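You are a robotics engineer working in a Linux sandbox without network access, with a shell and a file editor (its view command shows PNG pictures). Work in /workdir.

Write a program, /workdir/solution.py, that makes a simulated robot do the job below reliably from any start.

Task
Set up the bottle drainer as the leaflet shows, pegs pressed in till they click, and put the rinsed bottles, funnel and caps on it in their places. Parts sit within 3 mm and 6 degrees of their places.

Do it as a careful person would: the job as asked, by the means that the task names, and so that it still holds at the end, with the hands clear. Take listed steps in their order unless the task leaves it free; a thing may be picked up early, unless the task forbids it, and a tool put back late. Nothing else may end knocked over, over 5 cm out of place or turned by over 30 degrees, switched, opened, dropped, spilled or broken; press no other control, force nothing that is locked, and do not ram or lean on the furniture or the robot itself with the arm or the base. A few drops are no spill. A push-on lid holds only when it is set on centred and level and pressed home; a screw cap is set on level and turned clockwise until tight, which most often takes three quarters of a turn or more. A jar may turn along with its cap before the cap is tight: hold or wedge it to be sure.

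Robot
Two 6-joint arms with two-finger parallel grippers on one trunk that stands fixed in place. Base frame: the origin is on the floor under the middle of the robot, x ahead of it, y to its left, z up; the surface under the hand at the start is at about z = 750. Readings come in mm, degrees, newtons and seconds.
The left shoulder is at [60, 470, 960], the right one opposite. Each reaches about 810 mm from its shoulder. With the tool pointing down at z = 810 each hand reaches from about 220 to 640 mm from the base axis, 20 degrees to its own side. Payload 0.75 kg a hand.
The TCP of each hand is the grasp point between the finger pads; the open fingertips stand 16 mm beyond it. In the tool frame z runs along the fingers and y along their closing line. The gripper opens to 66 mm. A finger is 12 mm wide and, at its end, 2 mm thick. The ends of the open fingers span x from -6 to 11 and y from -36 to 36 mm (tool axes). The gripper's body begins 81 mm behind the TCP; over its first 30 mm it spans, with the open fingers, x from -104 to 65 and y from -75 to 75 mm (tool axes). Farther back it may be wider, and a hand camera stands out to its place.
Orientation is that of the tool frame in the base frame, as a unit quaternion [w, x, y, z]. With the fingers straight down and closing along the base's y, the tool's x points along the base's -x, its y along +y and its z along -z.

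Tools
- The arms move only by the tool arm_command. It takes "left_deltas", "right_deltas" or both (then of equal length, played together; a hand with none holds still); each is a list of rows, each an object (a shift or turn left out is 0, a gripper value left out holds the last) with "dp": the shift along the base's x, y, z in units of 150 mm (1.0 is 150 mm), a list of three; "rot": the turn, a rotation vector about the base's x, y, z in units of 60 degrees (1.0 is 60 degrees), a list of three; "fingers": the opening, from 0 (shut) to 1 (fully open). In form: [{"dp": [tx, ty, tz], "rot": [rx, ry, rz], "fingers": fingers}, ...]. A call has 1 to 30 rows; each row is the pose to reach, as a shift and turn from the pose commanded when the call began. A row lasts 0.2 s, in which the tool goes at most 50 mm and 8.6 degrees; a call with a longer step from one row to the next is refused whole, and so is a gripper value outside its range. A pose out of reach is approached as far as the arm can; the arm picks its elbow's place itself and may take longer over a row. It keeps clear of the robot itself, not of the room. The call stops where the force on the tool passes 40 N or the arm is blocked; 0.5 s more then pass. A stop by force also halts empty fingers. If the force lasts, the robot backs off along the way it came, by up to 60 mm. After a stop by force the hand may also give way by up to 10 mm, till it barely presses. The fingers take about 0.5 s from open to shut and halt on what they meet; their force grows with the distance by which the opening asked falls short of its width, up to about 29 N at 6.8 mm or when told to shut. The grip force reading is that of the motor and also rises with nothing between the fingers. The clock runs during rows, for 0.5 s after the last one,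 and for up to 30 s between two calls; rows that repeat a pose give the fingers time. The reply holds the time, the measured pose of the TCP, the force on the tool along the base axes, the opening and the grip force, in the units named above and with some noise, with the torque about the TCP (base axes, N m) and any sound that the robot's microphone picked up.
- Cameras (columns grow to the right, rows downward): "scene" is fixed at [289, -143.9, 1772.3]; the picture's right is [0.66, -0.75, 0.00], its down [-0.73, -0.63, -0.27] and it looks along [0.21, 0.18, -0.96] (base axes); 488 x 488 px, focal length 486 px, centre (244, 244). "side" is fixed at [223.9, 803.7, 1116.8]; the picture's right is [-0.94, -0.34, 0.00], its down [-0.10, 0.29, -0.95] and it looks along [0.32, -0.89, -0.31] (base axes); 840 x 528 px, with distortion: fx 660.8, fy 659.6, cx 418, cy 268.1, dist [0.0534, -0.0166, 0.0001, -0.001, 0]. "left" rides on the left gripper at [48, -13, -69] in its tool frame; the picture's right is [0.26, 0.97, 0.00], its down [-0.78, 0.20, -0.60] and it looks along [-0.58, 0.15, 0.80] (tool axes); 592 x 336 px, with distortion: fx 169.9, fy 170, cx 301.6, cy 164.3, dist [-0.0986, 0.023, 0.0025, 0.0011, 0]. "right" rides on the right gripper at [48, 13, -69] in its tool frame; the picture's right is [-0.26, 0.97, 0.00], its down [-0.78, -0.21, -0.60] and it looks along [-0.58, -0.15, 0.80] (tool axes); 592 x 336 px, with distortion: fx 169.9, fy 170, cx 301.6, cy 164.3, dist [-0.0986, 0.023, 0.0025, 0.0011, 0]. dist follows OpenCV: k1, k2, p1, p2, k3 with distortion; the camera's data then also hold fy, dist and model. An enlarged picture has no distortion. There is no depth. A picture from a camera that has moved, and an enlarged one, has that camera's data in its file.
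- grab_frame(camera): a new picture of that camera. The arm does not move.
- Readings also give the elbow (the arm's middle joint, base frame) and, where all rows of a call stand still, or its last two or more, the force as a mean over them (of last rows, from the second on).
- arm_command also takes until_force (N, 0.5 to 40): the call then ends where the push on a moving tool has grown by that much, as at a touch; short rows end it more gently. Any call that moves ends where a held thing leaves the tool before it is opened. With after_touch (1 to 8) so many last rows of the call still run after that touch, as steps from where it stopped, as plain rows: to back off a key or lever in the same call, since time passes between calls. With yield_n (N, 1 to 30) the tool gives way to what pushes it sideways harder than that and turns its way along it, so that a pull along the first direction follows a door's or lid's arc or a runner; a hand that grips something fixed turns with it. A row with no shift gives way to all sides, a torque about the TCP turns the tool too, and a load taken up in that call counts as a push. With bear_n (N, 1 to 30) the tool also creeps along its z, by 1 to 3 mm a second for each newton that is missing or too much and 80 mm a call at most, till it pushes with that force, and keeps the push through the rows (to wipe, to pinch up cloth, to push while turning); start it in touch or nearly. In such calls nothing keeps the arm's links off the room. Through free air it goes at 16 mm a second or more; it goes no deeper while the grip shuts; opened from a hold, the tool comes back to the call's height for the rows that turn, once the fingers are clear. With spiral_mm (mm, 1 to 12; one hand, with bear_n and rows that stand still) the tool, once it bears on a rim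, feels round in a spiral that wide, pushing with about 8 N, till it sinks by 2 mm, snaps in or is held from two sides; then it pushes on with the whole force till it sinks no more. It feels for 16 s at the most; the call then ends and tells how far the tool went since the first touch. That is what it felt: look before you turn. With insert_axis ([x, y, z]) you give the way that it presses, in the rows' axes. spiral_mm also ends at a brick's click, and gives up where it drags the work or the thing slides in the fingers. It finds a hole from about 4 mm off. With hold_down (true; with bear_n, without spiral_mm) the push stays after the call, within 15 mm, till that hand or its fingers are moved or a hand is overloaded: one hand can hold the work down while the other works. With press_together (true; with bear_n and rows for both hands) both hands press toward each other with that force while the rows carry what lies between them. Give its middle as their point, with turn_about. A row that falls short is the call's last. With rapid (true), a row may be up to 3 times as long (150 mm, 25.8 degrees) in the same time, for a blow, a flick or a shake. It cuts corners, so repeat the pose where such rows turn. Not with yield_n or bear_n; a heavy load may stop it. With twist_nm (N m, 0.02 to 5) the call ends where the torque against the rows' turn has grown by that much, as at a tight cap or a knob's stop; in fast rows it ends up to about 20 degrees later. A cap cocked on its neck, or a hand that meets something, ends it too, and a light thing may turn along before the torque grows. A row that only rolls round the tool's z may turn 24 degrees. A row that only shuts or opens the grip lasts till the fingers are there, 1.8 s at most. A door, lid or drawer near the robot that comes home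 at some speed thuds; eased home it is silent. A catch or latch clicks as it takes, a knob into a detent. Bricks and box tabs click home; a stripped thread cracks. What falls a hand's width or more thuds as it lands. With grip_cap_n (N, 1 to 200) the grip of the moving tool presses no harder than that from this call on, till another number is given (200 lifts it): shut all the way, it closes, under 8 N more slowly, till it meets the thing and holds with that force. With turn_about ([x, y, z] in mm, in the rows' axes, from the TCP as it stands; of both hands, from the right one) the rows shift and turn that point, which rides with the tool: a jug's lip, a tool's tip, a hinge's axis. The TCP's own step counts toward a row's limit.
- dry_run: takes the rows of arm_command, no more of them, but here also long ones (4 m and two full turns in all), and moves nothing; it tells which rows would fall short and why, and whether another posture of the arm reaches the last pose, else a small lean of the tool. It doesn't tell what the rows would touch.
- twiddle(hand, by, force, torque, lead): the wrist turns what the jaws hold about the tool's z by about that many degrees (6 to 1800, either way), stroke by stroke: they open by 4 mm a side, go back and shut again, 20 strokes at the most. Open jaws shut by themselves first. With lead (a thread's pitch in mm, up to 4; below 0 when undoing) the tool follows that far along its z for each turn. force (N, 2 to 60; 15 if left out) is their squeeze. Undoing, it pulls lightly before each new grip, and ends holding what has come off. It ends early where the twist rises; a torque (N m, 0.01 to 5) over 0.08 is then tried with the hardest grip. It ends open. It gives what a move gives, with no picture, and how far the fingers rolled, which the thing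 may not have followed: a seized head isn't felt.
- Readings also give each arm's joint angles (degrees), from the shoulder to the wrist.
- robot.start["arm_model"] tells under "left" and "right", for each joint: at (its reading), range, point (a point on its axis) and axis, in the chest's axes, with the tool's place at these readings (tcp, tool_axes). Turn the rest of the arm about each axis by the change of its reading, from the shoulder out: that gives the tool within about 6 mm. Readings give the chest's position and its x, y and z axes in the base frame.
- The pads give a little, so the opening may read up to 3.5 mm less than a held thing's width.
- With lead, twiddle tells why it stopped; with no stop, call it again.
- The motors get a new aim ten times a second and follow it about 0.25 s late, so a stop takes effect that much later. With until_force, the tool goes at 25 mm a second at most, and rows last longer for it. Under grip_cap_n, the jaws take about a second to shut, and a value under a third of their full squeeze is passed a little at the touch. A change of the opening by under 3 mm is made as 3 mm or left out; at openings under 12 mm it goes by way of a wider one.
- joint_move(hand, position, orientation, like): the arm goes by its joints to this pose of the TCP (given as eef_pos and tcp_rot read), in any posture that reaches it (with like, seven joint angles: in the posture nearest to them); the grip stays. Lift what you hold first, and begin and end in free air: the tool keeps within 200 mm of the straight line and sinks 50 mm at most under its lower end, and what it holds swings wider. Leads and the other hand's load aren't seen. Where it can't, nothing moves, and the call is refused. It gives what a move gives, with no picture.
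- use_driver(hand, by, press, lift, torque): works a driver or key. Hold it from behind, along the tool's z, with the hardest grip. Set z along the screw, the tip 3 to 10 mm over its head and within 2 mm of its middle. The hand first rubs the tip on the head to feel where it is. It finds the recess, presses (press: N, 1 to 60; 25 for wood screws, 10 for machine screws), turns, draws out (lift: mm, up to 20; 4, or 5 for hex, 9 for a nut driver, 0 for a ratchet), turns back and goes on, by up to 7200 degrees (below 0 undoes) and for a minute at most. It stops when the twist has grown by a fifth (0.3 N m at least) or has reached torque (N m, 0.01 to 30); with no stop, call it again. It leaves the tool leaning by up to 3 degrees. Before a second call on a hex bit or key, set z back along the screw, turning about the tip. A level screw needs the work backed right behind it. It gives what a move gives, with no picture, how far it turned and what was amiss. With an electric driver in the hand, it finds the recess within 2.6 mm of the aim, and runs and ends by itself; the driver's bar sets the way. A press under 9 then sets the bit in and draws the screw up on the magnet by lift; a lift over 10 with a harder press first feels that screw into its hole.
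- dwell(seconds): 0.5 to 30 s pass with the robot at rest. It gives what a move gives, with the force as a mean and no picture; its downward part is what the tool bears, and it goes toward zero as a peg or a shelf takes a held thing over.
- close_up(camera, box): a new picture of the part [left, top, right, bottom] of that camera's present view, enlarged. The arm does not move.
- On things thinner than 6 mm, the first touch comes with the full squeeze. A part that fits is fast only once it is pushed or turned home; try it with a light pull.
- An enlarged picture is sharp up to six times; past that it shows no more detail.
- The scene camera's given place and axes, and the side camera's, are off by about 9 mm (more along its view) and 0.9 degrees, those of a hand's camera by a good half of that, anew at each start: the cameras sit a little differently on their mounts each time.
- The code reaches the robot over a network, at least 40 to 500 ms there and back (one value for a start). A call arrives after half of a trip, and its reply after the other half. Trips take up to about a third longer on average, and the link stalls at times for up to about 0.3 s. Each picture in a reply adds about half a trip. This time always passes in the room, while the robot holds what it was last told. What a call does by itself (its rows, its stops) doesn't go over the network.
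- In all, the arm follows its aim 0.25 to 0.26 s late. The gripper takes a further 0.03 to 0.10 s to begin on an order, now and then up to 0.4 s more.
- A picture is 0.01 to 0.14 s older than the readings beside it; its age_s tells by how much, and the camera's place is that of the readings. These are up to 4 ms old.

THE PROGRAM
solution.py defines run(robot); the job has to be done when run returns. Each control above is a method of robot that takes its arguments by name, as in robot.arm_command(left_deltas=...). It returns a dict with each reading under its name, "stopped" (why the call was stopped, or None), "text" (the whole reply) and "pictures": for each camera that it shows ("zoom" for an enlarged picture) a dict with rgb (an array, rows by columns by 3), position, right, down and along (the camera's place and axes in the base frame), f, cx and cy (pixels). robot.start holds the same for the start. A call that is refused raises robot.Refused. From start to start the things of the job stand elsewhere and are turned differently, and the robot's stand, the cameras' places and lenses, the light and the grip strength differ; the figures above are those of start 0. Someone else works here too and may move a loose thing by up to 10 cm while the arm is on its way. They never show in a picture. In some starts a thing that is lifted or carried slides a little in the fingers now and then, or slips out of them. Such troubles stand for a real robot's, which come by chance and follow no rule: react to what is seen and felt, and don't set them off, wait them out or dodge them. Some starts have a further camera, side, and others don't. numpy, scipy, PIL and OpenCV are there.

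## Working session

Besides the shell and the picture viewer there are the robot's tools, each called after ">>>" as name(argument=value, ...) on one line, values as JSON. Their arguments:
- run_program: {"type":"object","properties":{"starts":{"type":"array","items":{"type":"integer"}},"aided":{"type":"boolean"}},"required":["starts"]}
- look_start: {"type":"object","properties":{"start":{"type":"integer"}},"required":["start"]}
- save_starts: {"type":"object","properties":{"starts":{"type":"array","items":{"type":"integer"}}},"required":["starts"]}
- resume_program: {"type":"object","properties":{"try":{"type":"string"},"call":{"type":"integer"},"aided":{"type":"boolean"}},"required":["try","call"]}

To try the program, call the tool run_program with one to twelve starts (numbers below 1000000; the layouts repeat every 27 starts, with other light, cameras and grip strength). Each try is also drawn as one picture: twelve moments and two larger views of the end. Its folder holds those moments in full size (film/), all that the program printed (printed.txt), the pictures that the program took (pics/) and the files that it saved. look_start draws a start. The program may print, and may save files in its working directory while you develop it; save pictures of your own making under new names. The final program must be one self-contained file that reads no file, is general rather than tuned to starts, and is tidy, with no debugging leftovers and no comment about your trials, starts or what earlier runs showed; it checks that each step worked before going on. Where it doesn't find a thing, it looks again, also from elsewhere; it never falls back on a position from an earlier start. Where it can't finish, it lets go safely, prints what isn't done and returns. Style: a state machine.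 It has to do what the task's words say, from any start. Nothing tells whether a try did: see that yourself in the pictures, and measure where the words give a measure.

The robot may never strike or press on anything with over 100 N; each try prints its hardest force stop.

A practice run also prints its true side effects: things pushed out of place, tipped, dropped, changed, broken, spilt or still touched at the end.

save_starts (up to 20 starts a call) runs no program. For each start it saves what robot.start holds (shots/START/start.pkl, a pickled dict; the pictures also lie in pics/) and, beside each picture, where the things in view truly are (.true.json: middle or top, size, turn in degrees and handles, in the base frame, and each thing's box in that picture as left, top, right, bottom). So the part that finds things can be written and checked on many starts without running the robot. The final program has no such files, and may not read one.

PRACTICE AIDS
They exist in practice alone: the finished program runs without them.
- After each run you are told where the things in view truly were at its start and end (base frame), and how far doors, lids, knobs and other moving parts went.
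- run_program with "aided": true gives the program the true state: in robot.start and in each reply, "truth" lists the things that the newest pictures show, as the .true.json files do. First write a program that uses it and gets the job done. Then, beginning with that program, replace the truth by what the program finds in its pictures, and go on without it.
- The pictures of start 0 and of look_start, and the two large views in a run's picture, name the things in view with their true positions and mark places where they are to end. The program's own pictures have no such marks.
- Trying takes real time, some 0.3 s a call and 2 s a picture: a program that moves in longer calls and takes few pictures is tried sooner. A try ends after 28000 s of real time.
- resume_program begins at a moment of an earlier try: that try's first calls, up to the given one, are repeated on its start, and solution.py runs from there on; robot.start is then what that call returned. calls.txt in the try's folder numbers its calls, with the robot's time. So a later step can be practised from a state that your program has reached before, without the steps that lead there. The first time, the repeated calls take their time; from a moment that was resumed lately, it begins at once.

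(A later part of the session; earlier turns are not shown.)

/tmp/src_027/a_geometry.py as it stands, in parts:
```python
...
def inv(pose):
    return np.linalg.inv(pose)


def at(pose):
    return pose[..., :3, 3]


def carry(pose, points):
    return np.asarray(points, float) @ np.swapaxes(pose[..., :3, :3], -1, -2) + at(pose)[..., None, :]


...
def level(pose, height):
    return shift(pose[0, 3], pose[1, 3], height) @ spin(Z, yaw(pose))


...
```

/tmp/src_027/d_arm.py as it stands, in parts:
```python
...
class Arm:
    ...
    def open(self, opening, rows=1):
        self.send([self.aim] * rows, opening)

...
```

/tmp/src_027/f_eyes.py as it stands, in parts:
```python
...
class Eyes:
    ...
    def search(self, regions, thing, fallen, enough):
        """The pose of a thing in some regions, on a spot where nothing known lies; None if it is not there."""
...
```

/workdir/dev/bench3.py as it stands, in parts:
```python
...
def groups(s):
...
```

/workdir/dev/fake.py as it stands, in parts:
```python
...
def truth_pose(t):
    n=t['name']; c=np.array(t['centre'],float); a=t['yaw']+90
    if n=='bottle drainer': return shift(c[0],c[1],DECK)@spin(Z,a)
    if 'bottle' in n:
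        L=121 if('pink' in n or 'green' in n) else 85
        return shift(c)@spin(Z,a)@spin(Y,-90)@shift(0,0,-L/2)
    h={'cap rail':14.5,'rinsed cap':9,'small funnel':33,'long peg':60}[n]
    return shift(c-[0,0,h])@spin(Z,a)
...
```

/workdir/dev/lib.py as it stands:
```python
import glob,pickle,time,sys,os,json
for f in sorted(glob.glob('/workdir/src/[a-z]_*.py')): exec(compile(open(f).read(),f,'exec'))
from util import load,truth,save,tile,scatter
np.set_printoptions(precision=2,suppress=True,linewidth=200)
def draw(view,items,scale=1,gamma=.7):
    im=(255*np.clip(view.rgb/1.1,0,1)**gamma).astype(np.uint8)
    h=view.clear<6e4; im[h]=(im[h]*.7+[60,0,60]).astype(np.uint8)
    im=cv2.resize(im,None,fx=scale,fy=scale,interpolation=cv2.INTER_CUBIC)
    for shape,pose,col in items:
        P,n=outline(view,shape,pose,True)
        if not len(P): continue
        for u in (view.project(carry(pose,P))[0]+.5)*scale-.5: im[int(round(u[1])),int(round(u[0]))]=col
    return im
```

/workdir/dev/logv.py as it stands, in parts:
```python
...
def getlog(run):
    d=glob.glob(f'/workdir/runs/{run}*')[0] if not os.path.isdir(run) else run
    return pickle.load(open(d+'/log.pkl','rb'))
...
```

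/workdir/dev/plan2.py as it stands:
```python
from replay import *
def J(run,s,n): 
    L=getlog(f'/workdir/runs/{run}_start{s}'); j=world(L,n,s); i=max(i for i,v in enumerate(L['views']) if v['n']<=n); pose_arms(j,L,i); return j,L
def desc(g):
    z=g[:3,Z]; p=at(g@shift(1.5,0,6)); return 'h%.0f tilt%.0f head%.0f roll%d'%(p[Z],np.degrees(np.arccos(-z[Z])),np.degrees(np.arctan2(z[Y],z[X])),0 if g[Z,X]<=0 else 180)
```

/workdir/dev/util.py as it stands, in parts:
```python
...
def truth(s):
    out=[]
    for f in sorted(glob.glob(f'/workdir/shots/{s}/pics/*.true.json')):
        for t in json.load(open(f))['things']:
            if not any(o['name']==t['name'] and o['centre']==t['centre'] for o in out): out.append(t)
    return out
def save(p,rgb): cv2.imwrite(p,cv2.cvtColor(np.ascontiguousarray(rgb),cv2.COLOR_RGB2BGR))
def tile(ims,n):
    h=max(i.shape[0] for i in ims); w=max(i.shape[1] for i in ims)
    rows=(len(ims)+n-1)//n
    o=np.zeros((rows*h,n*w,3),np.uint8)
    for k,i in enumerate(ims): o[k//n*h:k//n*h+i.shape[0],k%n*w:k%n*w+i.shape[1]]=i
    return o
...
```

```bash
cd /workdir; python - <<'EOF'
import glob,re,collections
by=collections.defaultdict(list)
for f in sorted(glob.glob('runs/02[2-8]*/trace.txt')):
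    th=st=None
    for l in open(f):
        m=re.search(r'== (\w+) ((?:\w+ )?\w+ peg|cap rail|cap \d|funnel|\w+ bottle)',l)
        if m: st,th=m.groups()
        m=re.search(r'gripped \w+ ([\d.]+)',l)
        if m and th and float(m.group(1))>1:
            k='peg' if 'peg' in th else 'big' if th[:4] in('pink','gree') else 'small' if 'bottle' in th else 'rail' if 'rail' in th else th[:3]
            by[k].append((float(m.group(1)),st[:4],f[5:17]))
for k in('peg','cap','fun'):
    v=sorted(by[k]); print(k,len(v),v[:22])
EOF
grep -c TROUBLE runs/02[3-8]*/trace.txt | tr '\n' ' '; echo; for f in runs/026*/trace.txt; do echo $f; grep -h TROUBLE $f | sed 's/^\[[0-9 ]*\] TROUBLE//' | cut -c1-90 | uniq -c | head -14; done | head -150
```

```text
peg 311 [(5.0, 'fetc', '028_start120'), (5.0, 'reco', '028_start120'), (5.0, 'reco', '028_start120'), (5.0, 'reco', '028_start120'), (5.0, 'reco', '028_start120'), (5.0, 'reco', '028_start120'), (5.0, 'reco', '028_start120'), (5.0, 'reco', '028_start120'), (5.0, 'reco', '028_start120'), (6.0, 'fetc', '026_start63/'), (7.0, 'fetc', '026_start100'), (7.2, 'stra', '028_start120'), (7.3, 'fetc', '028_start127'), (7.3, 'stra', '026_start92/'), (7.4, 'stra', '026_start104'), (7.4, 'stra', '026_start104'), (7.4, 'stra', '028_start120'), (7.4, 'stra', '028_start129'), (7.4, 'stra', '028_start130'), (7.5, 'stra', '024_start101'), (7.5, 'stra', '024_start103'), (7.5, 'stra', '024_start63/')]
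cap 247 [(17.0, 'fetc', '028_start126'), (25.8, 'reco', '026_start92/'), (26.1, 'reco', '026_start92/'), (26.2, 'reco', '026_start92/'), (26.2, 'reco', '026_start92/'), (26.4, 'reco', '026_start83/'), (26.8, 'reco', '026_start83/'), (26.8, 'reco', '026_start92/'), (26.8, 'reco', '026_start92/'), (26.9, 'adju', '026_start103'), (26.9, 'fetc', '024_start101'), (26.9, 'fetc', '024_start63/'), (26.9, 'fetc', '024_start86/'), (26.9, 'fetc', '024_start88/'), (26.9, 'fetc', '026_start103'), (26.9, 'fetc', '026_start103'), (26.9, 'fetc', '026_start88/'), (26.9, 'reco', '026_start100'), (26.9, 'reco', '026_start100'), (27.0, 'adju', '024_start63/'), (27.0, 'adju', '028_start122'), (27.0, 'adju', '028_start122')]
fun 66 [(16.2, 'fetc', '028_start127'), (16.3, 'fetc', '025_start103'), (16.3, 'fetc', '028_start120'), (16.3, 'fetc', '028_start122'), (16.3, 'fetc', '028_start125'), (16.5, 'fetc', '024_start84/'), (16.5, 'fetc', '026_start100'), (16.5, 'fetc', '026_start100'), (16.5, 'fetc', '026_start103'), (16.5, 'fetc', '028_start123'), (16.5, 'fetc', '028_start127'), (16.5, 'fetc', '028_start127'), (16.6, 'fetc', '024_start103'), (16.6, 'fetc', '024_start63/'), (16.6, 'fetc', '024_start82/'), (16.6, 'fetc', '024_start92/'), (16.6, 'fetc', '025_start103'), (16.6, 'fetc', '026_start81/'), (16.6, 'fetc', '028_start120'), (16.6, 'fetc', '028_start130'), (16.6, 'fetc', '028_start130'), (16.7, 'fetc', '024_start104')]
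runs/023_start59/trace.txt:0 runs/024_start101/trace.txt:1 runs/024_start103/trace.txt:13 runs/024_start104/trace.txt:0 runs/024_start63/trace.txt:1 runs/024_start71/trace.txt:1 runs/024_start81/trace.txt:0 runs/024_start82/trace.txt:0 runs/024_start83/trace.txt:13 runs/024_start84/trace.txt:1 runs/024_start86/trace.txt:0 runs/024_start88/trace.txt:2 runs/024_start92/trace.txt:1 runs/025_start103/trace.txt:4 runs/026_start100/trace.txt:22 runs/026_start101/trace.txt:27 runs/026_start103/trace.txt:22 runs/026_start104/trace.txt:20 runs/026_start63/trace.txt:27 runs/026_start71/trace.txt:3 runs/026_start81/trace.txt:24 runs/026_start83/trace.txt:27 runs/026_start86/trace.txt:16 runs/026_start88/trace.txt:1 runs/026_start92/trace.txt:25 runs/026_start96/trace.txt:27 runs/028_start120/trace.txt:9 runs/028_start121/trace.txt:0 runs/028_start122/trace.txt:1 runs/028_start123/trace.txt:2 runs/028_start124/trace.txt:0 runs/028_start125/trace.txt:1 runs/028_start126/trace.txt:16 runs/028_start127/trace.txt:0 runs/028_start128/trace.txt:0 runs/028_start129/trace.txt:0 runs/028_start130/trace.txt:0 runs/028_start131/trace.txt:1 
runs/026_start100/trace.txt
      1  press right long peg the right long peg did not snap in
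      1  align left short peg the right arm did not get there: INJECTED drop
      1  seek left short peg the left short peg is not to be seen
      3  fetch left short peg no hand can bring the left short peg to its place
      4  fetch middle short peg no hand can bring the middle short peg to its place
      1  fetch right short peg the right short peg is not where it was
      1  fetch right short peg there is no free way for the right arm
      1  fetch right short peg no hand can bring the right short peg to its place
      3  seek right short peg the right short peg is not to be seen
      1  fetch right short peg no hand can bring the right short peg to its place
      1  seek right short peg the right short peg is not to be seen
      2  set_down cap 2 the cap 2 did not go down into its place
      2  set_down cap 2 the right arm cannot go straight there
runs/026_start101/trace.txt
      1  align middle long peg the right arm did not get there: INJECTED drop
      7  fetch middle long peg no hand can bring the middle long peg to its place
      8  fetch right long peg no hand can bring the right long peg to its place
      1  hand_over yellow bottle the left arm did not get there: INJECTED drop
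      1  align cap 2 the right arm did not get there: INJECTED drop
      1  fetch cap 2 no hand can bring the cap 2 to its place
      3  seek cap 2 the cap 2 is not to be seen
      1  fetch cap 2 no hand can bring the cap 2 to its place
      2  seek cap 2 the cap 2 is not to be seen
      2  seek cap 3 the cap 3 is not to be seen
runs/026_start103/trace.txt
      1  align middle long peg the right arm did not get there: INJECTED drop
      1  fetch cap rail the cap rail is not where it was
      1  align cap rail the right arm did not get there: INJECTED drop
      1  press middle short peg the middle short peg did not snap in
      1  relay funnel the left arm did not get there: INJECTED drop
      7  fetch funnel no hand can bring the funnel to its place
      1  align green bottle the right arm did not get there: INJECTED drop
      7  seek green bottle the green bottle is not to be seen
      1  align pink bottle the left arm did not get there: INJECTED drop
      1  relay purple bottle the left arm did not get there: INJECTED drop
runs/026_start104/trace.txt
      1  align funnel the right arm did not get there: INJECTED drop
      1  align cap 2 the right arm did not get there: INJECTED drop
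      7  seek cap 2 the cap 2 is not to be seen
      8  seek cap 3 the cap 3 is not to be seen
      1  seek cap 4 the cap 4 is not to be seen
      2  fetch cap 4 the cap 4 is not where it was
runs/026_start63/trace.txt
      1  align middle long peg the right arm did not get there: INJECTED drop
      7  fetch middle long peg no hand can bring the middle long peg to its place
      8  fetch right long peg no hand can bring the right long peg to its place
      2  fetch left short peg the left short peg is not where it was
      2  seek left short peg the left short peg is not to be seen
      1  align middle short peg the right arm did not get there: INJECTED drop
      2  fetch middle short peg the middle short peg is not where it was
      1  seek middle short peg the middle short peg is not to be seen
      1  fetch right short peg the right short peg is not where it was
      1  fetch right short peg the right arm did not get there: stopped in row 4 (right hand): the
      1  fetch right short peg the right short peg is not where it was
runs/026_start71/trace.txt
      1  relay funnel the left arm did not get there: INJECTED drop
      1  fetch funnel no hand can bring the funnel to its place
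      1  hand_over green bottle the left arm did not get there: INJECTED drop
runs/026_start81/trace.txt
      1  align right long peg the right arm did not get there: INJECTED drop
      1  align left short peg the right arm did not get there: INJECTED drop
      6  fetch left short peg no hand can bring the left short peg to its place
      8  fetch middle short peg no hand can bring the middle short peg to its place
      8  fetch right short peg no hand can bring the right short peg to its place
runs/026_start83/trace.txt
      1  align middle long peg the right arm did not get there: INJECTED drop
      7  fetch middle long peg no hand can bring the middle long peg to its place
      8  fetch right long peg no hand can bring the right long peg to its place
      1  lay cap rail the cap rail did not go down into its trough
      1  press right short peg the right short peg did not snap in
      1  align pink bottle the pink bottle has slid in the fingers
      1  align cap 3 the right arm did not get there: INJECTED drop
      1  set_down cap 3 the right arm did not get there: stopped in row 3 (right hand): the force 
      1  set_down cap 3 the right arm did not get there: stopped in row 4 (right hand): the force 
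      1  fetch cap 3 the fingers did not close on the cap 3
      1  align cap 4 the right arm did not get there: INJECTED drop
      1  seek cap 4 the cap 4 is not to be seen
      1  fetch cap 4 no hand can bring the cap 4 to its place
      1  seek cap 4 the cap 4 is not to be seen
runs/026_start86/trace.txt
      1  align middle long peg the right arm did not get there: INJECTED drop
      7  fetch middle long peg no hand can bring the middle long peg to its place
      8  fetch right long peg no hand can bring the right long peg to its place
runs/026_start88/trace.txt
      1  align pink bottle the left arm did not get there: INJECTED drop
runs/026_start92/trace.txt
      1  press left long peg the left long peg did not snap in
      1  align right long peg the right arm did not get there: INJECTED drop
      7  fetch right long peg no hand can bring the right long peg to its place
      1  hand_over yellow bottle the left arm did not get there: INJECTED drop
      1  fetch yellow bottle the yellow bottle is not where it was
      1  align cap 1 the right arm did not get there: INJECTED drop
      1  set_down cap 1 the right arm cannot go straight there
      1  set_down cap 3 the right arm did not get there: stopped in row 4 (right hand): the force 
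      2  set_down cap 3 the right arm did not get there: stopped in row 2 (right hand): the force 
      1  set_down cap 3 the cap 3 did not go down into its place
      1  set_down cap 4 the right arm did not get there: stopped in row 3 (right hand): the force 
      1  align cap 4 the left arm did not get there: stopped in row 1 (right hand): the held thing
      1  set_down cap 4 the right arm did not get there: stopped in row 2 (right hand): the force 
      1  set_down cap 4 the right arm did not get there: stopped in row 3 (right hand): the force 
runs/026_start96/trace.txt
      1  hand_over purple bottle the left arm did not get there: INJECTED drop
      7  seek purple bottle the purple bottle is not to be seen
      1  align cap 3 the right arm did not get there: INJECTED drop
      2  fetch cap 3 no hand can bring the cap 3 to its place
      1  seek cap 3 the cap 3 is not to be seen
      4  fetch cap 3 no hand can bring the cap 3 to its place
      8  fetch cap 4 no hand can bring the cap 4 to its place
      3  fetch cap 5 no hand can bring the cap 5 to its place
```

```bash
cd /workdir/dev; export OMP_NUM_THREADS=1 OPENBLAS_NUM_THREADS=1; ls ../shots | tr '\n' ' '; cat util.py | head -20; grep -h -A1 "== draw_near" -A8 ../runs/028_start127/trace.txt | head -12; python - <<'EOF'
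from plan3 import *
import os
S=sorted(int(s) for s in os.listdir('/workdir/shots') if s.isdigit())
for s in sorted(S,key=lambda s:(s%27,s)):
    tr=truth(s); rail=[t for t in tr if t['name']=='cap rail']
    if not rail: print(s,'no rail'); continue
    P=truth_pose(rail[0])
    caps=sorted([carry(inv(level(P,0)),[t['centre']])[0].round().astype(int).tolist() for t in tr if t['name']=='rinsed cap'],key=lambda c:-c[1])
    print('%2d %4d'%(s%27,s),at(P)[:2],caps)
EOF
```

```text
0 1 10 100 1000 1001 1002 1003 1004 1005 1006 1007 1008 1009 101 1010 1011 1012 1013 1014 1015 1016 1017 1018 1019 102 103 11 12 13 14 15 16 17 18 19 2 20 21 22 23 24 25 26 27 28 29 3 30 4 5 54321 54322 54323 6 7 777777 777778 777779 8 9 999998 999999 import pickle, json, numpy as np, cv2, glob, os
def load(s): return pickle.load(open(f'/workdir/shots/{s}/start.pkl','rb'))
def truth(s):
    out=[]
    for f in sorted(glob.glob(f'/workdir/shots/{s}/pics/*.true.json')):
        for t in json.load(open(f))['things']:
            if not any(o['name']==t['name'] and o['centre']==t['centre'] for o in out): out.append(t)
    return out
def save(p,rgb): cv2.imwrite(p,cv2.cvtColor(np.ascontiguousarray(rgb),cv2.COLOR_RGB2BGR))
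def tile(ims,n):
    h=max(i.shape[0] for i in ims); w=max(i.shape[1] for i in ims)
    rows=(len(ims)+n-1)//n
    o=np.zeros((rows*h,n*w,3),np.uint8)
    for k,i in enumerate(ims): o[k//n*h:k//n*h+i.shape[0],k%n*w:k%n*w+i.shape[1]]=i
    return o
def scatter(series,title='',W=480,H=230,xl=None,yl=None,lines=False):
    """series: list of (x,y,colour,filled)"""
    im=np.full((H,W,3),255,np.uint8); X=np.concatenate([s[0] for s in series]); Y=np.concatenate([s[1] for s in series])
    if not len(X): return im
    xl=xl or (X.min()-1e-3,X.max()+1e-3); yl=yl or (Y.min()-1e-3,Y.max()+1e-3)
[35 72] == draw_near None  cpu 12
[36 81]     settle right 1 err [-0.41  0.57 -0.01  0.14 -0.1  -0.22] q [33. 51. 65. 45. 50. 99.]
[38 86]     settle right 2 err [ 0.28  0.14  0.26  0.08  0.03 -0.03] q [33. 51. 65. 45. 51. 99.]
[39 88]     steer right err [-1.55 -0.68 -1.37 -0.22  0.42  0.09]
[40 90]     gripped right 10.0 N 32.5
[44 97] == survey None  cpu 12
[47 107]     fit#152 DRAINER white ['scene'] sup 0.36/568 [ 8.  -3.8 -0.1  0.   0.  -0. ]
[47 107]     fit#153 DRAINER white ['scene'] sup 1.00/568 [-1.3  0.9  0.   0.  -0.  -0. ]
[48 107]     fit#154 DRAINER white ['scene'] sup 1.00/568 [ 0.1  0.  -0.   0.  -0.  -0. ]
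 0    0 [ 478. -284.] [[-51, 104, 763], [-75, 30, 763], [-66, -47, 763], [127, -56, 759], [-66, -96, 763]]
 0   27 [ 478. -284.] [[-51, 103, 763], [-75, 30, 763], [-66, -47, 763], [127, -56, 759], [-66, -96, 763]]
 0 999999 [ 478. -284.] [[-51, 103, 763], [-75, 30, 763], [-66, -47, 763], [127, -56, 759], [-66, -96, 763]]
 1    1 [ 348. -290.] [[-66, 96, 763], [-78, 23, 763], [110, 16, 759], [-69, -50, 763], [-66, -96, 763]]
 1   28 [ 348. -290.] [[-66, 96, 763], [-78, 23, 763], [110, 16, 759], [-69, -50, 763], [-66, -96, 763]]
 1 1000 [ 348. -290.] [[-66, 96, 763], [-78, 23, 763], [110, 16, 759], [-69, -50, 763], [-66, -96, 763]]
 2    2 [ 343. -246.] [[-66, 96, 763], [-66, 48, 763], [-65, 0, 763], [-66, -48, 763], [-65, -97, 763]]
 2   29 [ 344. -246.] [[-67, 96, 763], [-67, 48, 763], [-66, 0, 763], [-67, -49, 763], [-66, -97, 763]]
 2 1001 [ 343. -246.] [[-66, 96, 763], [-66, 48, 763], [-65, 0, 763], [-66, -48, 763], [-65, -97, 763]]
 3    3 [ 397. -392.] [[-113, 152, 759], [-66, 48, 763], [111, 46, 759], [-66, 0, 763], [-66, -96, 763]]
 3   30 [ 397. -392.] [[-113, 153, 759], [-66, 48, 763], [111, 46, 759], [-66, 0, 763], [-66, -96, 763]]
 3 1002 [ 397. -392.] [[-113, 153, 759], [-66, 48, 763], [111, 46, 759], [-66, 0, 763], [-66, -96, 763]]
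 4    4 [ 372. -349.] [[-85, 153, 759], [-66, 96, 763], [-67, 48, 763], [-64, -8, 763], [-67, -95, 763]]
 4 1003 [ 372. -349.] [[-85, 153, 759], [-66, 96, 763], [-67, 48, 763], [-64, -8, 763], [-67, -96, 763]]
 5    5 [ 339. -243.] [[-93, 103, 763], [-66, 49, 763], [-82, 3, 763], [-66, -47, 763], [-66, -96, 763]]
 5 1004 [ 339. -243.] [[-93, 103, 763], [-66, 49, 763], [-82, 3, 763], [-66, -47, 763], [-66, -96, 763]]
 6    6 [ 452. -440.] [[-66, 96, 763], [110, 96, 759], [-66, 0, 763], [-66, -48, 763], [-65, -96, 763]]
 6 1005 [ 452. -439.] [[-66, 95, 763], [110, 95, 759], [-66, -1, 763], [-66, -49, 763], [-65, -97, 763]]
 7    7 [ 350. -253.] [[-67, 96, 763], [-67, 48, 763], [-66, 0, 763], [111, -42, 759], [-66, -96, 763]]
 7 1006 [ 350. -253.] [[-67, 96, 763], [-67, 48, 763], [-66, 0, 763], [110, -43, 759], [-66, -96, 763]]
 8    8 [ 372. -303.] [[-117, 169, 759], [-66, 48, 763], [-66, 0, 763], [-66, -48, 763], [-66, -96, 763]]
 8 1007 [ 372. -303.] [[-117, 169, 759], [-66, 48, 763], [-66, 0, 763], [-66, -48, 763], [-66, -96, 763]]
 9    9 [ 328. -346.] [[-91, 106, 763], [-66, 48, 763], [129, -35, 759], [-67, -48, 763], [-67, -96, 763]]
 9 1008 [ 328. -346.] [[-91, 106, 763], [-66, 48, 763], [129, -35, 759], [-67, -48, 763], [-67, -96, 763]]
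10   10 [ 376. -461.] [[143, 124, 759], [-66, 97, 763], [-66, 48, 763], [-67, -46, 763], [-66, -96, 763]]
10 1009 [ 376. -461.] [[143, 124, 759], [-66, 97, 763], [-66, 48, 763], [-67, -46, 763], [-66, -96, 763]]
11   11 [ 443. -342.] [[-67, 96, 763], [-66, 48, 763], [-66, 0, 763], [-66, -48, 763], [-65, -96, 763]]
11 1010 [ 443. -341.] [[-67, 95, 763], [-66, 47, 763], [-66, -1, 763], [-66, -49, 763], [-65, -97, 763]]
12   12 [ 336. -355.] [[-67, 95, 763], [-89, 49, 763], [-66, 0, 763], [-80, -47, 763], [-66, -96, 763]]
12 1011 [ 336. -355.] [[-67, 95, 763], [-89, 49, 763], [-66, 0, 763], [-80, -47, 763], [-66, -96, 763]]
13   13 [ 366. -294.] [[-66, 96, 763], [-66, 48, 763], [-66, 0, 763], [-66, -48, 763], [-66, -96, 763]]
13 1012 [ 366. -294.] [[-66, 96, 763], [-66, 48, 763], [-66, 0, 763], [-66, -48, 763], [-66, -96, 763]]
14   14 [ 396. -390.] [[-84, 104, 763], [-67, 48, 763], [-66, 0, 763], [-66, -48, 763], [-66, -96, 763]]
14 1013 [ 396. -390.] [[-84, 104, 763], [-67, 48, 763], [-66, 0, 763], [-66, -48, 763], [-66, -96, 763]]
15   15 [ 520. -402.] [[-100, 170, 759], [-65, 54, 763], [-84, 4, 763], [-66, -48, 763], [-66, -96, 763]]
15 1014 [ 520. -402.] [[-100, 170, 759], [-65, 54, 763], [-84, 4, 763], [-66, -48, 763], [-66, -96, 763]]
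15 777777 [ 520. -402.] [[-100, 170, 759], [-65, 54, 763], [-84, 4, 763], [-66, -48, 763], [-66, -96, 763]]
16   16 [ 471. -247.] [[-52, 96, 763], [-67, 48, 763], [-93, -1, 763], [-67, -48, 763], [-66, -96, 763]]
16 1015 [ 471. -247.] [[-52, 96, 763], [-67, 48, 763], [-93, -1, 763], [-67, -48, 763], [-66, -96, 763]]
16 777778 [ 471. -247.] [[-52, 96, 763], [-67, 48, 763], [-93, -1, 763], [-67, -48, 763], [-66, -96, 763]]
17   17 [ 398. -340.] [[-85, 84, 763], [112, 60, 759], [-69, 18, 763], [113, -77, 759], [-66, -96, 763]]
17 1016 [ 398. -340.] [[-85, 84, 763], [112, 60, 759], [-69, 18, 763], [113, -77, 759], [-66, -96, 763]]
17 777779 [ 398. -340.] [[-85, 84, 763], [112, 60, 759], [-69, 18, 763], [113, -77, 759], [-66, -96, 763]]
18   18 [ 363. -449.] [[-97, 168, 759], [-109, 49, 764], [-66, 47, 763], [-66, -49, 763], [-65, -97, 763]]
18 1017 [ 363. -449.] [[-97, 168, 759], [-109, 50, 764], [-66, 47, 763], [-66, -49, 763], [-65, -97, 763]]
19   19 [ 474. -344.] [[-67, 96, 763], [-50, 44, 763], [-66, 0, 763], [-67, -49, 763], [-66, -97, 763]]
19  100 [ 473. -344.] [[-66, 96, 763], [-49, 44, 763], [-65, 0, 763], [-66, -48, 763], [-65, -97, 763]]
19 1018 [ 474. -344.] [[-67, 96, 763], [-50, 44, 763], [-66, 0, 763], [-67, -49, 763], [-66, -97, 763]]
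20   20 [ 448. -390.] [[-110, 157, 759], [111, 75, 759], [-83, 53, 763], [-55, -35, 763], [-66, -96, 763]]
20  101 [ 448. -390.] [[-110, 157, 759], [111, 75, 759], [-83, 53, 763], [-55, -35, 763], [-66, -96, 763]]
20 1019 [ 448. -390.] [[-110, 157, 759], [111, 75, 759], [-83, 53, 763], [-55, -35, 763], [-66, -96, 763]]
21   21 [ 385. -302.] [[-49, 168, 759], [-46, 100, 763], [-89, 20, 763], [-65, -48, 763], [-65, -97, 763]]
21  102 [ 385. -302.] [[-49, 168, 759], [-46, 100, 763], [-89, 20, 763], [-65, -48, 763], [-65, -97, 763]]
22   22 [ 477. -338.] [[-66, 97, 763], [-66, 49, 763], [-66, 1, 763], [-66, -47, 763], [-67, -96, 763]]
22  103 [ 477. -338.] [[-66, 97, 763], [-66, 49, 763], [-66, 1, 763], [-66, -47, 763], [-67, -96, 763]]
23   23 [ 339. -390.] [[-85, 145, 759], [-66, 96, 763], [-66, 48, 763], [-49, -27, 763], [-65, -96, 763]]
24   24 [ 380. -404.] [[-75, 165, 759], [131, 106, 759], [-66, 95, 763], [132, 29, 759], [-65, -97, 763]]
24 54321 [ 380. -404.] [[-75, 165, 759], [131, 106, 759], [-66, 95, 763], [132, 29, 759], [-65, -97, 763]]
25   25 [ 382. -401.] [[-97, 168, 759], [-66, 96, 763], [-57, 42, 763], [-78, -42, 763], [-66, -96, 763]]
25 54322 [ 382. -401.] [[-97, 168, 759], [-66, 96, 763], [-57, 42, 763], [-78, -42, 763], [-66, -96, 763]]
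26   26 [ 448. -390.] [[112, 102, 759], [-75, 91, 763], [113, -18, 759], [-66, -48, 763], [-66, -96, 763]]
26 54323 [ 448. -390.] [[112, 102, 759], [-75, 91, 763], [113, -18, 759], [-66, -48, 763], [-66, -96, 763]]
26 999998 [ 448. -390.] [[112, 102, 759], [-75, 91, 763], [113, -18, 759], [-66, -48, 763], [-66, -96, 763]]
```

```bash
cd /workdir; ls -d runs/*_start18 runs/*_start45 runs/*_start72 runs/*_start99 2>/dev/null; for d in runs/*_start18; do echo $d; grep -a SUMMARY $d/printed.txt | cut -c1-600; done; awk -F'[][ ]' '$2>=604 && $2<=640' runs/028_start126/trace.txt | cut -c1-190 | head -70; sed -n 608,625p runs/028_start126/calls.txt | cut -c1-200
```

```text
runs/018_start18
runs/018_start18
SUMMARY done 3/18; 148 lay cap rail: the cap rail did not go down into its trough | 151 hand_over cap rail: the hands cannot meet to pass the cap rail | 153 hand_over cap rail: the hands cannot meet to pass the cap rail | 155 hand_over cap rail: the hands cannot meet to pass the cap rail | 157 hand_over cap rail: the hands cannot meet to pass the cap rail | 159 hand_over cap rail: the hands cannot meet to pass the cap rail | 161 hand_over cap rail: the hands cannot meet to pass the cap rail | 163 hand_over cap rail: the hands cannot meet to pass the cap rail | 175 fetch left short peg: the lef
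[605 1110]     fit#540 DRAINER white ['scene'] sup 1.00/197 [-0.   0.  -0.2 -0.   0.   0. ]
[605 1110]     fit#541 DRAINER white ['left'] sup 1.00/154 [ 0.   0.6 -0.2 -0.  -0.1  0.1]
[605 1110]     fit#542 DRAINER white ['right'] sup 0.98/149 [ 0.5  0.1 -0.5  0.1 -0.   0. ]
[605 1110]     fit#543 CAP pale ['scene', 'left', 'right'] sup 0.96/208 [-0.3 -0.3  0.4 -0.1 -0.2 -0. ]
[605 1110]     seated cap 2 sup 0.96/208 [-0.1  0.4  0.4 -0.2 -0.2  0.1]
[605 1110]   seat [-0.07  0.42  0.41 -0.15 -0.21  0.14] miss [0.64 0.26]
[605 1110] == fetch cap 3  cpu 57
[605 1110]     plan cost 0.8 right h14 tilt15 head-120 roll0 
[606 1120]     settle right 1 err [ 1.2   1.41  1.03  0.01 -0.23  0.13] q [ 28.   5. 139. -11.  51. 155.]
[607 1120]     fit#544 CAP pale ['right'] sup 0.89/105 [-1.9 -0.6  0.5 -0.   0.  -0. ]
[608 1122]     steer right err [ 0.54  0.01  0.42  0.08 -0.28  0.1 ]
[609 1125]     steer right err [ 1.2   0.26  0.22 -0.02  0.31 -0.17]
[610 1127]     gripped right 28.0 N 11.6
[611 1128] == align cap 3 right h13 tilt15 head-120 roll0 cpu 58
[612 1133]   reply: stops so far: 1 | stopped in row 16 (right hand): the arm was blocked (hand on something outside); the commanded pose is now the measured one
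[612 1133] TROUBLE align cap 3 the right arm did not get there: stopped in row 16 (right hand): the arm was blocked (hand on something outside); the commanded pose is now the measured one
[612 1133] == recover cap 3 right h13 tilt15 head15 roll0 cpu 59
[613 1134]   reply: stops so far: 1
[614 1135]   reply: stops so far: 1
[614 1135]     gripped right 28.5 N 13.8
[615 1136]   reply: stops so far: 1
[616 1136]     fit#545 DRAINER white ['scene'] sup 0.05/167 [10.4 -4.   0.  -0.  -0.   2.7]
[616 1136]     fit#546 DRAINER white ['scene'] sup 0.83/208 [-1.7  7.1  0.   0.  -0.   1. ]
[616 1136]     fit#547 DRAINER white ['scene'] sup 0.85/210 [-1.6  7.1  0.   0.  -0.  -3. ]
[616 1136]     fit#548 DRAINER white ['scene'] sup 0.82/198 [ 1.2  7.1  0.   0.  -0.   5. ]
[616 1136]     fit#549 DRAINER white ['scene'] sup 0.83/210 [-2.3  7.4  0.   0.  -0.   0.1]
[616 1136]     fit#550 DRAINER white ['scene'] sup 0.83/217 [-2.3  7.4  0.   0.   0.  -3.9]
[616 1136]     fit#551 DRAINER white ['scene'] sup 0.82/202 [ 0.6  7.5  0.  -0.  -0.   4.1]
[616 1136]     fit#552 DRAINER white ['scene'] sup 0.84/220 [-5.7  2.5  0.  -0.   0.   0.9]
[616 1136]     fit#553 DRAINER white ['scene'] sup 0.76/226 [-5.4  2.2  0.   0.  -0.  -3.1]
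[616 1136]     fit#554 DRAINER white ['scene'] sup 0.80/230 [-3.2  2.7  0.  -0.   0.   4.9]
[616 1136]     fit#555 DRAINER white ['scene'] sup 0.79/179 [ 7.1  9.9  0.  -0.   0.   1.8]
[616 1136]     fit#556 DRAINER white ['scene'] sup 0.81/179 [ 6.9 10.5  0.   0.  -0.  -2.2]
[616 1136]     fit#557 DRAINER white ['scene'] sup 0.77/184 [10.1  9.3  0.  -0.   0.   5.8]
[616 1136]     fit#558 DRAINER white ['scene'] sup 0.86/203 [-2.3  2.8  0.   0.  -0.   0.1]
[616 1136]     fit#559 DRAINER white ['scene'] sup 0.81/216 [-2.   2.7  0.   0.   0.  -3.9]
[616 1136]     fit#560 DRAINER white ['scene'] sup 0.85/200 [ 0.2  2.8  0.  -0.  -0.   4.1]
[616 1136]     fit#561 DRAINER white ['scene'] sup 0.82/209 [-5.   6.   0.   0.  -0.   0.5]
[616 1136]     fit#562 DRAINER white ['scene'] sup 0.75/229 [-4.9  5.8  0.   0.  -0.  -3.5]
[616 1136]     fit#563 DRAINER white ['scene'] sup 0.80/219 [-2.2  6.2  0.  -0.   0.   4.4]
[616 1136]     fit#564 DRAINER white ['scene'] sup 0.83/207 [ 2.   8.7  0.   0.  -0.   0.1]
[616 1136]     fit#565 DRAINER white ['scene'] sup 0.85/192 [ 1.9  9.   0.  -0.   0.  -3.9]
[616 1136]     fit#566 DRAINER white ['scene'] sup 0.80/189 [ 5.   8.4  0.   0.  -0.   4.1]
[616 1136]     fit#567 DRAINER white ['scene'] sup 0.85/202 [ 0.7  8.   0.   0.   0.  -2.7]
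[616 1136]     fit#568 DRAINER white ['scene'] sup 0.80/205 [ 0.6  8.2  0.   0.   0.  -6.7]
[616 1136]     fit#569 DRAINER white ['scene'] sup 0.83/194 [ 3.6  7.9  0.  -0.  -0.   1.3]
[616 1136]     fit#570 DRAINER white ['scene'] sup 0.72/237 [-6.1  3.   0.  -0.  -0.  -3.8]
[616 1136]     fit#571 DRAINER white ['scene'] sup 0.66/256 [-5.8  2.7  0.  -0.  -0.  -7.8]
[616 1136]     fit#572 DRAINER white ['scene'] sup 0.85/204 [-3.5  3.3  0.   0.  -0.   0.2]
[616 1136]     fit#573 DRAINER white ['scene'] sup 0.78/232 [-7.4  0.6  0.   0.  -0.  -0.6]
[616 1136]     fit#574 DRAINER white ['scene'] sup 0.69/252 [-6.9  0.2  0.   0.  -0.  -4.6]
[616 1136]     fit#575 DRAINER white ['scene'] sup 0.81/227 [-4.9  1.   0.  -0.   0.   3.4]
[616 1136]     fit#576 DRAINER white ['scene'] sup 0.83/192 [ 3.5  6.6  0.  -0.  -0.   2.6]
[616 1136]     fit#577 DRAINER white ['scene'] sup 0.85/188 [ 3.6  7.   0.   0.   0.  -1.4]
[616 1136]     fit#578 DRAINER white ['scene'] sup 0.79/190 [ 6.4  6.3  0.  -0.  -0.   6.7]
[616 1136]     fit#579 DRAINER white ['scene'] sup 0.80/203 [-1.  11.7  0.   0.   0.   1.6]
[616 1136]     fit#580 DRAINER white ['scene'] sup 0.81/203 [-1.4 11.8  0.  -0.  -0.  -2.4]
[616 1136]     fit#581 DRAINER white ['scene'] sup 0.75/201 [ 2.2 11.7  0.   0.   0.   5.6]
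[616 1136]     fit#582 DRAINER white ['scene'] sup 0.82/228 [-6.5  0.7  0.   0.  -0.  -0.7]
[616 1136]     fit#583 DRAINER white ['scene'] sup 0.70/246 [-6.1  0.4  0.   0.  -0.  -4.7]
[616 1136]     fit#584 DRAINER white ['scene'] sup 0.82/217 [-4.1  1.1  0.  -0.   0.   3.3]
[616 1136]     fit#585 DRAINER white ['scene'] sup 0.79/220 [-6.   8.5  0.   0.  -0.  -1.3]
[616 1136]     fit#586 DRAINER white ['scene'] sup 0.69/246 [-6.1  8.2  0.   0.  -0.  -5.3]
[616 1136]     fit#587 DRAINER white ['scene'] sup 0.81/206 [-3.1  8.8  0.  -0.   0.   2.7]
[616 1136]     fit#588 DRAINER white ['scene'] sup 0.88/205 [-0.2 -0.5  0.  -0.   0.   3.7]
[616 1136]     fit#589 DRAINER white ['scene'] sup 0.89/191 [ 0.4 -0.4  0.   0.  -0.  -0.3]
[616 1136]     fit#590 DRAINER white ['scene'] sup 0.78/207 [ 2.2 -0.6  0.  -0.   0.   7.7]
[616 1136]     fit#591 DRAINER white ['scene'] sup 0.86/186 [ 3.7  5.7  0.   0.   0.  -3.2]
[616 1136]     fit#592 DRAINER white ['scene'] sup 0.86/197 [ 3.8  6.1  0.   0.   0.  -7.2]
[616 1136]     fit#593 DRAINER white ['scene'] sup 0.83/171 [ 6.5  5.4  0.  -0.  -0.   0.8]
608 1122.5 s arm_command
609 1124.9 s arm_command
610 1126.7 s arm_command
611 1128.5 s arm_command
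612 1133.0 s arm_command
613 1134.1 s joint_move
614 1135.3 s arm_command
615 1136.5 s joint_move
616 1137.0 s close_up
617 1139.0 s close_up
618 1142.1 s arm_command
619 1143.2 s joint_move
620 1144.4 s arm_command
621 1147.2 s arm_command
622 1149.4 s arm_command
623 1150.6 s joint_move
624 1151.1 s close_up
625 1152.9 s close_up
```

```bash
cd /workdir/dev; export OMP_NUM_THREADS=1 OPENBLAS_NUM_THREADS=1; cat logv.py; python - <<'EOF'
from replay import *
from PIL import Image
L=getlog('028_start126')
ids=[i for i,v in enumerate(L['views']) if 600<=v['n']<=630]; print([(i,L['views'][i]['n'],L['views'][i]['camera']) for i in ids])
for c in L['calls']:
    if 606<=c['n']<=614: print(c['n'],c['who'],c['F'],c['M'],c['opening'],(c['q']-c['aim']).round(1))
dec=lambda i:cv2.imdecode(L['views'][i]['jpg'],1)
i=[i for i in ids if L['views'][i]['n']==607][0]; k=[i for i in ids if L['views'][i]['n']==616][0]
ims=[dec(i),dec(k)]
right=[i for i,v in enumerate(L['views']) if v['camera']=='scene'][4]; ims.append(dec(right))
Image.fromarray(tile(ims,3)).save('/workdir/v/log.png')
print([t for t in L['views'][i]['truth'] if 'cap' in t['name']])
EOF
```

```text
"""python logv.py RUN f82 f85 v30 ... : draws fits (f) or plain views (v) of a run's log into v/log.png"""
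from lib import *
def getlog(run):
    d=glob.glob(f'/workdir/runs/{run}*')[0] if not os.path.isdir(run) else run
    return pickle.load(open(d+'/log.pkl','rb'))
def mkview(L,i,pose=None,hidden=None,white=(212,212,192)):
    d=L['views'][i]; v=View.__new__(View); v.raw=cv2.imdecode(d['jpg'],1); v.lens=d['lens']; v.pose=d['pose'] if pose is None else pose
    v.rgb=(v.raw/np.asarray(white)).astype(np.float32); v.size=np.array(v.raw.shape[1::-1]); v.camera=d['camera']
    v.clear=np.full(v.raw.shape[:2],np.inf,np.float32)
    if hidden is not None:
        h=cv2.imdecode(hidden,-1); v.clear=np.where(h>0,0,v.clear) if h.dtype==np.uint8 else np.where(h<6e4,h,v.clear).astype(np.float32)
    return v
def fitviews(L,k): return [mkview(L,*x) for x in L['fits'][k]['views']]
def crop(im,v,shape,pose,scale,m=25):
    u,d=v.project(carry(pose,shape.corners)); u=u[d>12]*scale
    if not len(u): return im
    lo=np.clip(u.min(0)-m*scale,0,np.array(im.shape[1::-1])-20).astype(int); hi=np.maximum(np.clip(u.max(0)+m*scale,0,im.shape[1::-1]).astype(int),lo+20); return im[lo[1]:hi[1],lo[0]:hi[0]]
def fitsize(im,W=640,H=480):
    s=min(W/im.shape[1],H/im.shape[0]); return cv2.resize(im,None,fx=s,fy=s,interpolation=cv2.INTER_AREA if s<1 else cv2.INTER_CUBIC)
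def dots(im,v,shape,pose,scale,col):
    P,n=outline(v,shape,pose,True)
    if len(P):
        for u in (v.project(carry(pose,P))[0]+.5)*scale-.5: cv2.circle(im,(int(round(u[0])),int(round(u[1]))),0 if scale<2 else 1,col,-1)
def show(v,shape,poses,label='',whole=False,W=640,H=480):
    u,d=v.project(carry(poses[0][0],shape.corners)); u=np.clip(u[d>12],0,v.size)
    ext=v.size if whole or not len(u) else np.minimum(np.ptp(u,axis=0)+50,v.size); s=min(W/ext[0],H/ext[1],4)
    im=draw(v,[],s)
    for p,c in poses: dots(im,v,shape,p,s,c)
    if not whole: im=crop(im,v,shape,poses[0][0],s)
    im=np.ascontiguousarray(im[:H,:W]); cv2.putText(im,label,(3,14),0,.5,(255,255,0),1); return im
if __name__=='__main__':
    L=getlog(sys.argv[1]); ims=[]; args=[a for a in sys.argv[2:] if a[0]!='-']; n=2 if len(args)<=3 else 3; W,H=(640,440) if n==2 else (500,380)
    for a in args:
        k=int(a[1:])
        if a[0] in 'fF':
            f=L['fits'][k]; sh=globals()[f['shape']]
            for v in fitviews(L,k): ims.append(show(v,sh,[(f['pose'],(255,0,0))]+([(f['guess'],(0,0,255))] if '-g' in sys.argv else []),f'{a} {v.camera} {f["support"]:.2f}',a[0]=='F',W,H))
        else:
            v=mkview(L,k); im=fitsize(draw(v,[]),W,H); cv2.putText(im,f'{a} n{L["views"][k]["n"]} {v.camera}',(3,14),0,.5,(255,255,0),1); ims.append(im)
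    save('/workdir/v/log.png',tile(ims,min(n,len(ims)))); print(len(L['views']),'views',len(L['fits']),'fits')
[(250, 600, 'right'), (251, 603, 'scene'), (252, 604, 'left'), (253, 605, 'right'), (254, 607, 'right'), (255, 616, 'scene'), (256, 617, 'scene'), (257, 624, 'scene'), (258, 625, 'scene'), (259, 628, 'scene'), (260, 629, 'scene'), (261, 630, 'scene')]
606 settle [2.4, 2.1, 5.2] [-0.13, 0.23, -0.07] 40.0 [ 0.4 -0.2 -0.3  0.1  0.2  0.1]
608 follow [2.3, 1.6, 5.6] [-0.15, 0.22, -0.06] 40.0 [ 0.3 -0.4 -0.1 -0.1 -0.   0.1]
609 follow [2.2, 1.8, 6.0] [-0.15, 0.23, -0.06] 40.0 [ 0.1 -0.  -0.6  0.4  0.5 -0.4]
610 close [1.5, -0.1, 5.1] [0.21, -0.05, -0.01] 28.0 [ 0.2  0.  -0.4  0.1  0.1 -0.1]
611 follow [0.5, 0.1, -12.4] [0.31, -0.04, 0.19] 29.0 [ 0.1  1.8  0.7  0.1 -0.7 -0.4]
614 close [-1.5, -2.9, -1.5] [0.09, 0.0, 0.03] 28.5 [-0.1  1.1  0.4  0.2  0.1 -0. ]
[{'name': 'cap rail', 'centre': [326.0, -149.0, 776.0], 'size': [220.0, 34.0, 29.0], 'yaw': 90.0, 'tilt': 0, 'foot_top_z': [762.0, 791.0]}, {'name': 'rinsed cap', 'centre': [326.0, -63.0, 787.0], 'size': [30.0, 30.0, 18.0], 'yaw': -84.0, 'tilt': 0, 'foot_top_z': [778.0, 796.0]}, {'name': 'rinsed cap', 'centre': [325.0, -106.0, 787.0], 'size': [30.0, 30.0, 18.0], 'yaw': 152.0, 'tilt': 0, 'foot_top_z': [778.0, 796.0]}, {'name': 'rinsed cap', 'centre': [251.0, -404.0, 764.0], 'size': [30.0, 30.0, 18.0], 'yaw': -88.0, 'tilt': 0, 'foot_top_z': [755.0, 773.0]}, {'name': 'rinsed cap', 'centre': [297.0, -500.0, 763.0], 'size': [30.0, 30.0, 18.0], 'yaw': -88.0, 'tilt': 0, 'foot_top_z': [754.0, 772.0]}, {'name': 'rinsed cap', 'centre': [299.0, -548.0, 763.0], 'size': [30.0, 30.0, 18.0], 'yaw': -88.0, 'tilt': 0, 'foot_top_z': [754.0, 772.0]}]
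```

View /workdir/v/log.png

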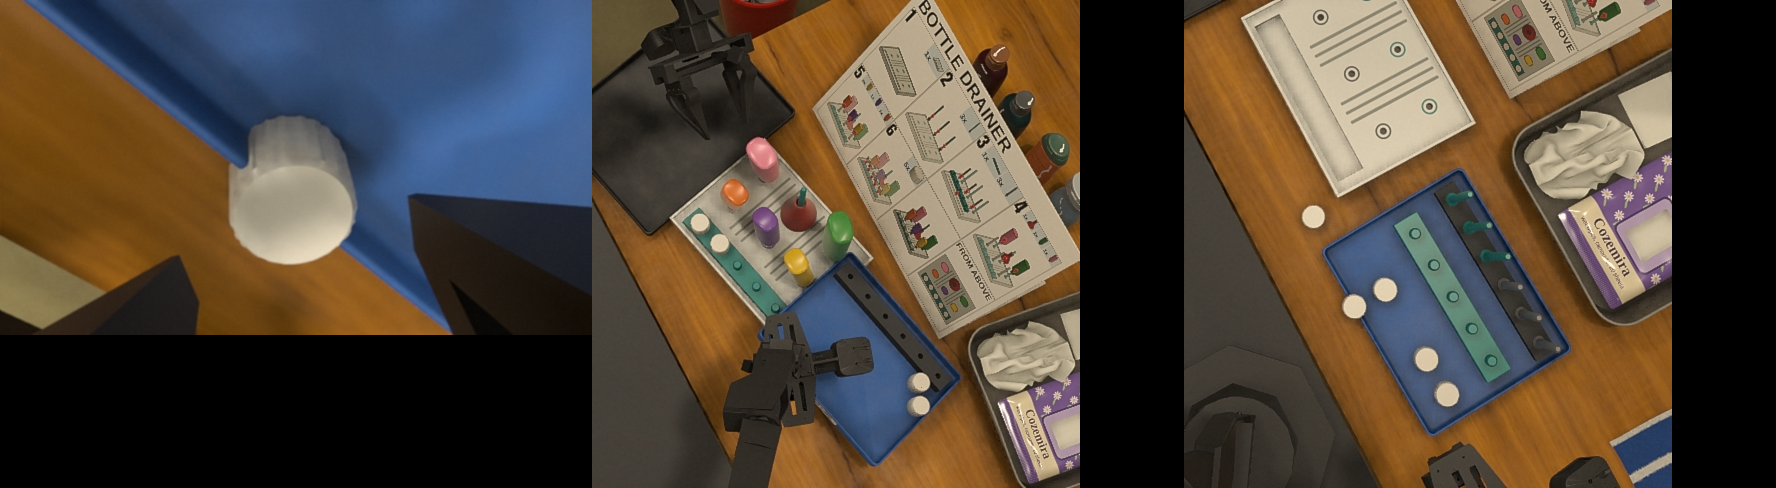

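>>> save_starts(starts=[2016,2043,2070,2097,2124,2151,2178,2205,2232,2259,2286,2313])

```text
shots/2016: start.pkl, pics/000_scene.true.json, pics/000_right.true.json, pics/000_left.true.json, pics/000_side.true.json
shots/2043: start.pkl, pics/000_scene.true.json, pics/000_right.true.json, pics/000_left.true.json, pics/000_side.true.json
shots/2070: start.pkl, pics/000_scene.true.json, pics/000_right.true.json, pics/000_left.true.json, pics/000_side.true.json
shots/2097: start.pkl, pics/000_scene.true.json, pics/000_right.true.json, pics/000_left.true.json, pics/000_side.true.json
shots/2124: start.pkl, pics/000_scene.true.json, pics/000_right.true.json, pics/000_left.true.json, pics/000_side.true.json
shots/2151: start.pkl, pics/000_scene.true.json, pics/000_right.true.json, pics/000_left.true.json, pics/000_side.true.json
shots/2178: start.pkl, pics/000_scene.true.json, pics/000_right.true.json, pics/000_left.true.json, pics/000_side.true.json
shots/2205: start.pkl, pics/000_scene.true.json, pics/000_right.true.json, pics/000_left.true.json, pics/000_side.true.json
shots/2232: start.pkl, pics/000_scene.true.json, pics/000_right.true.json, pics/000_left.true.json, pics/000_side.true.json
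shots/2259: start.pkl, pics/000_scene.true.json, pics/000_right.true.json, pics/000_left.true.json, pics/000_side.true.json
shots/2286: start.pkl, pics/000_scene.true.json, pics/000_right.true.json, pics/000_left.true.json, pics/000_side.true.json
shots/2313: start.pkl, pics/000_scene.true.json, pics/000_right.true.json, pics/000_left.true.json, pics/000_side.true.json
```

```bash
cd /workdir/dev; cat build.py all.py exp6.py; python -c "print([s%27 for s in (2016,2043,2313)])"
```

```text
"""python build.py [dev files...] [@RUN:CALL]  -> solution.py"""
import sys,glob,pickle,base64,zlib
src=''.join(open(f).read() for f in sorted(glob.glob('/workdir/src/[a-z]_*.py')))
for f in sys.argv[1:]:
    if f[0]=='@':
        run,call=f[1:].split(':'); L=pickle.load(open(glob.glob(f'/workdir/runs/{run}*')[0]+'/log.pkl','rb'))
        src+=f'\nG.resume=({int(call)},pickle.loads(__import__("zlib").decompress(__import__("base64").b64decode({base64.b64encode(zlib.compress(pickle.dumps(L["states"][int(call)])))!r}))))\n'
    else: src+='\n\n'+open('/workdir/dev/'+f).read()
open('/workdir/solution.py','w').write(src.rstrip()+'\n'); compile(src,'solution.py','exec'); print(len(src.splitlines()),'lines')
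run=dev(machine)
def body(j):
    j.start(); a=j.right; out=[]
    for tool in (shift(430,-90,1010)@aimed(0,60),shift(560,-60,1010)@aimed(0,70)):
        q=a.joints(tool); a.follow([q-[0,8,0,0,0,0],q-[1,3,1,1,1,1],q,q]); base=a.aim.copy(); rec=[]
        step=np.array([.04,.1,.07,.08,.08,.08])
        for s in [1]*18+[-1]*34+[1]*22:
            a.send([a.aim+s*step]); rec.append(np.r_[a.aim-base,a.q-q])
        out.append(np.array(rec))
        rec=[]
        for amp in (.6,.8,1,1.2,1.4,1.7,2,-.6,-.8,-1,-1.2,-1.4,-1.7,-2,1,1,1,1.3,1.3,1.3,-1.3,-1.3,-1.3):
            mid=a.q-sag(a.q)-[0,.3,.15,0,-.5,0]; q0=a.q.copy()
            a.send([mid+amp*np.array([.35,1.3,.6,.6,.6,.6]),mid,mid]); rec.append(np.r_[amp,a.q-q0])
        out.append(np.array(rec))
    pickle.dump(out,open('out.pkl','wb'))
run=dev(body)
[18, 18, 18]
```

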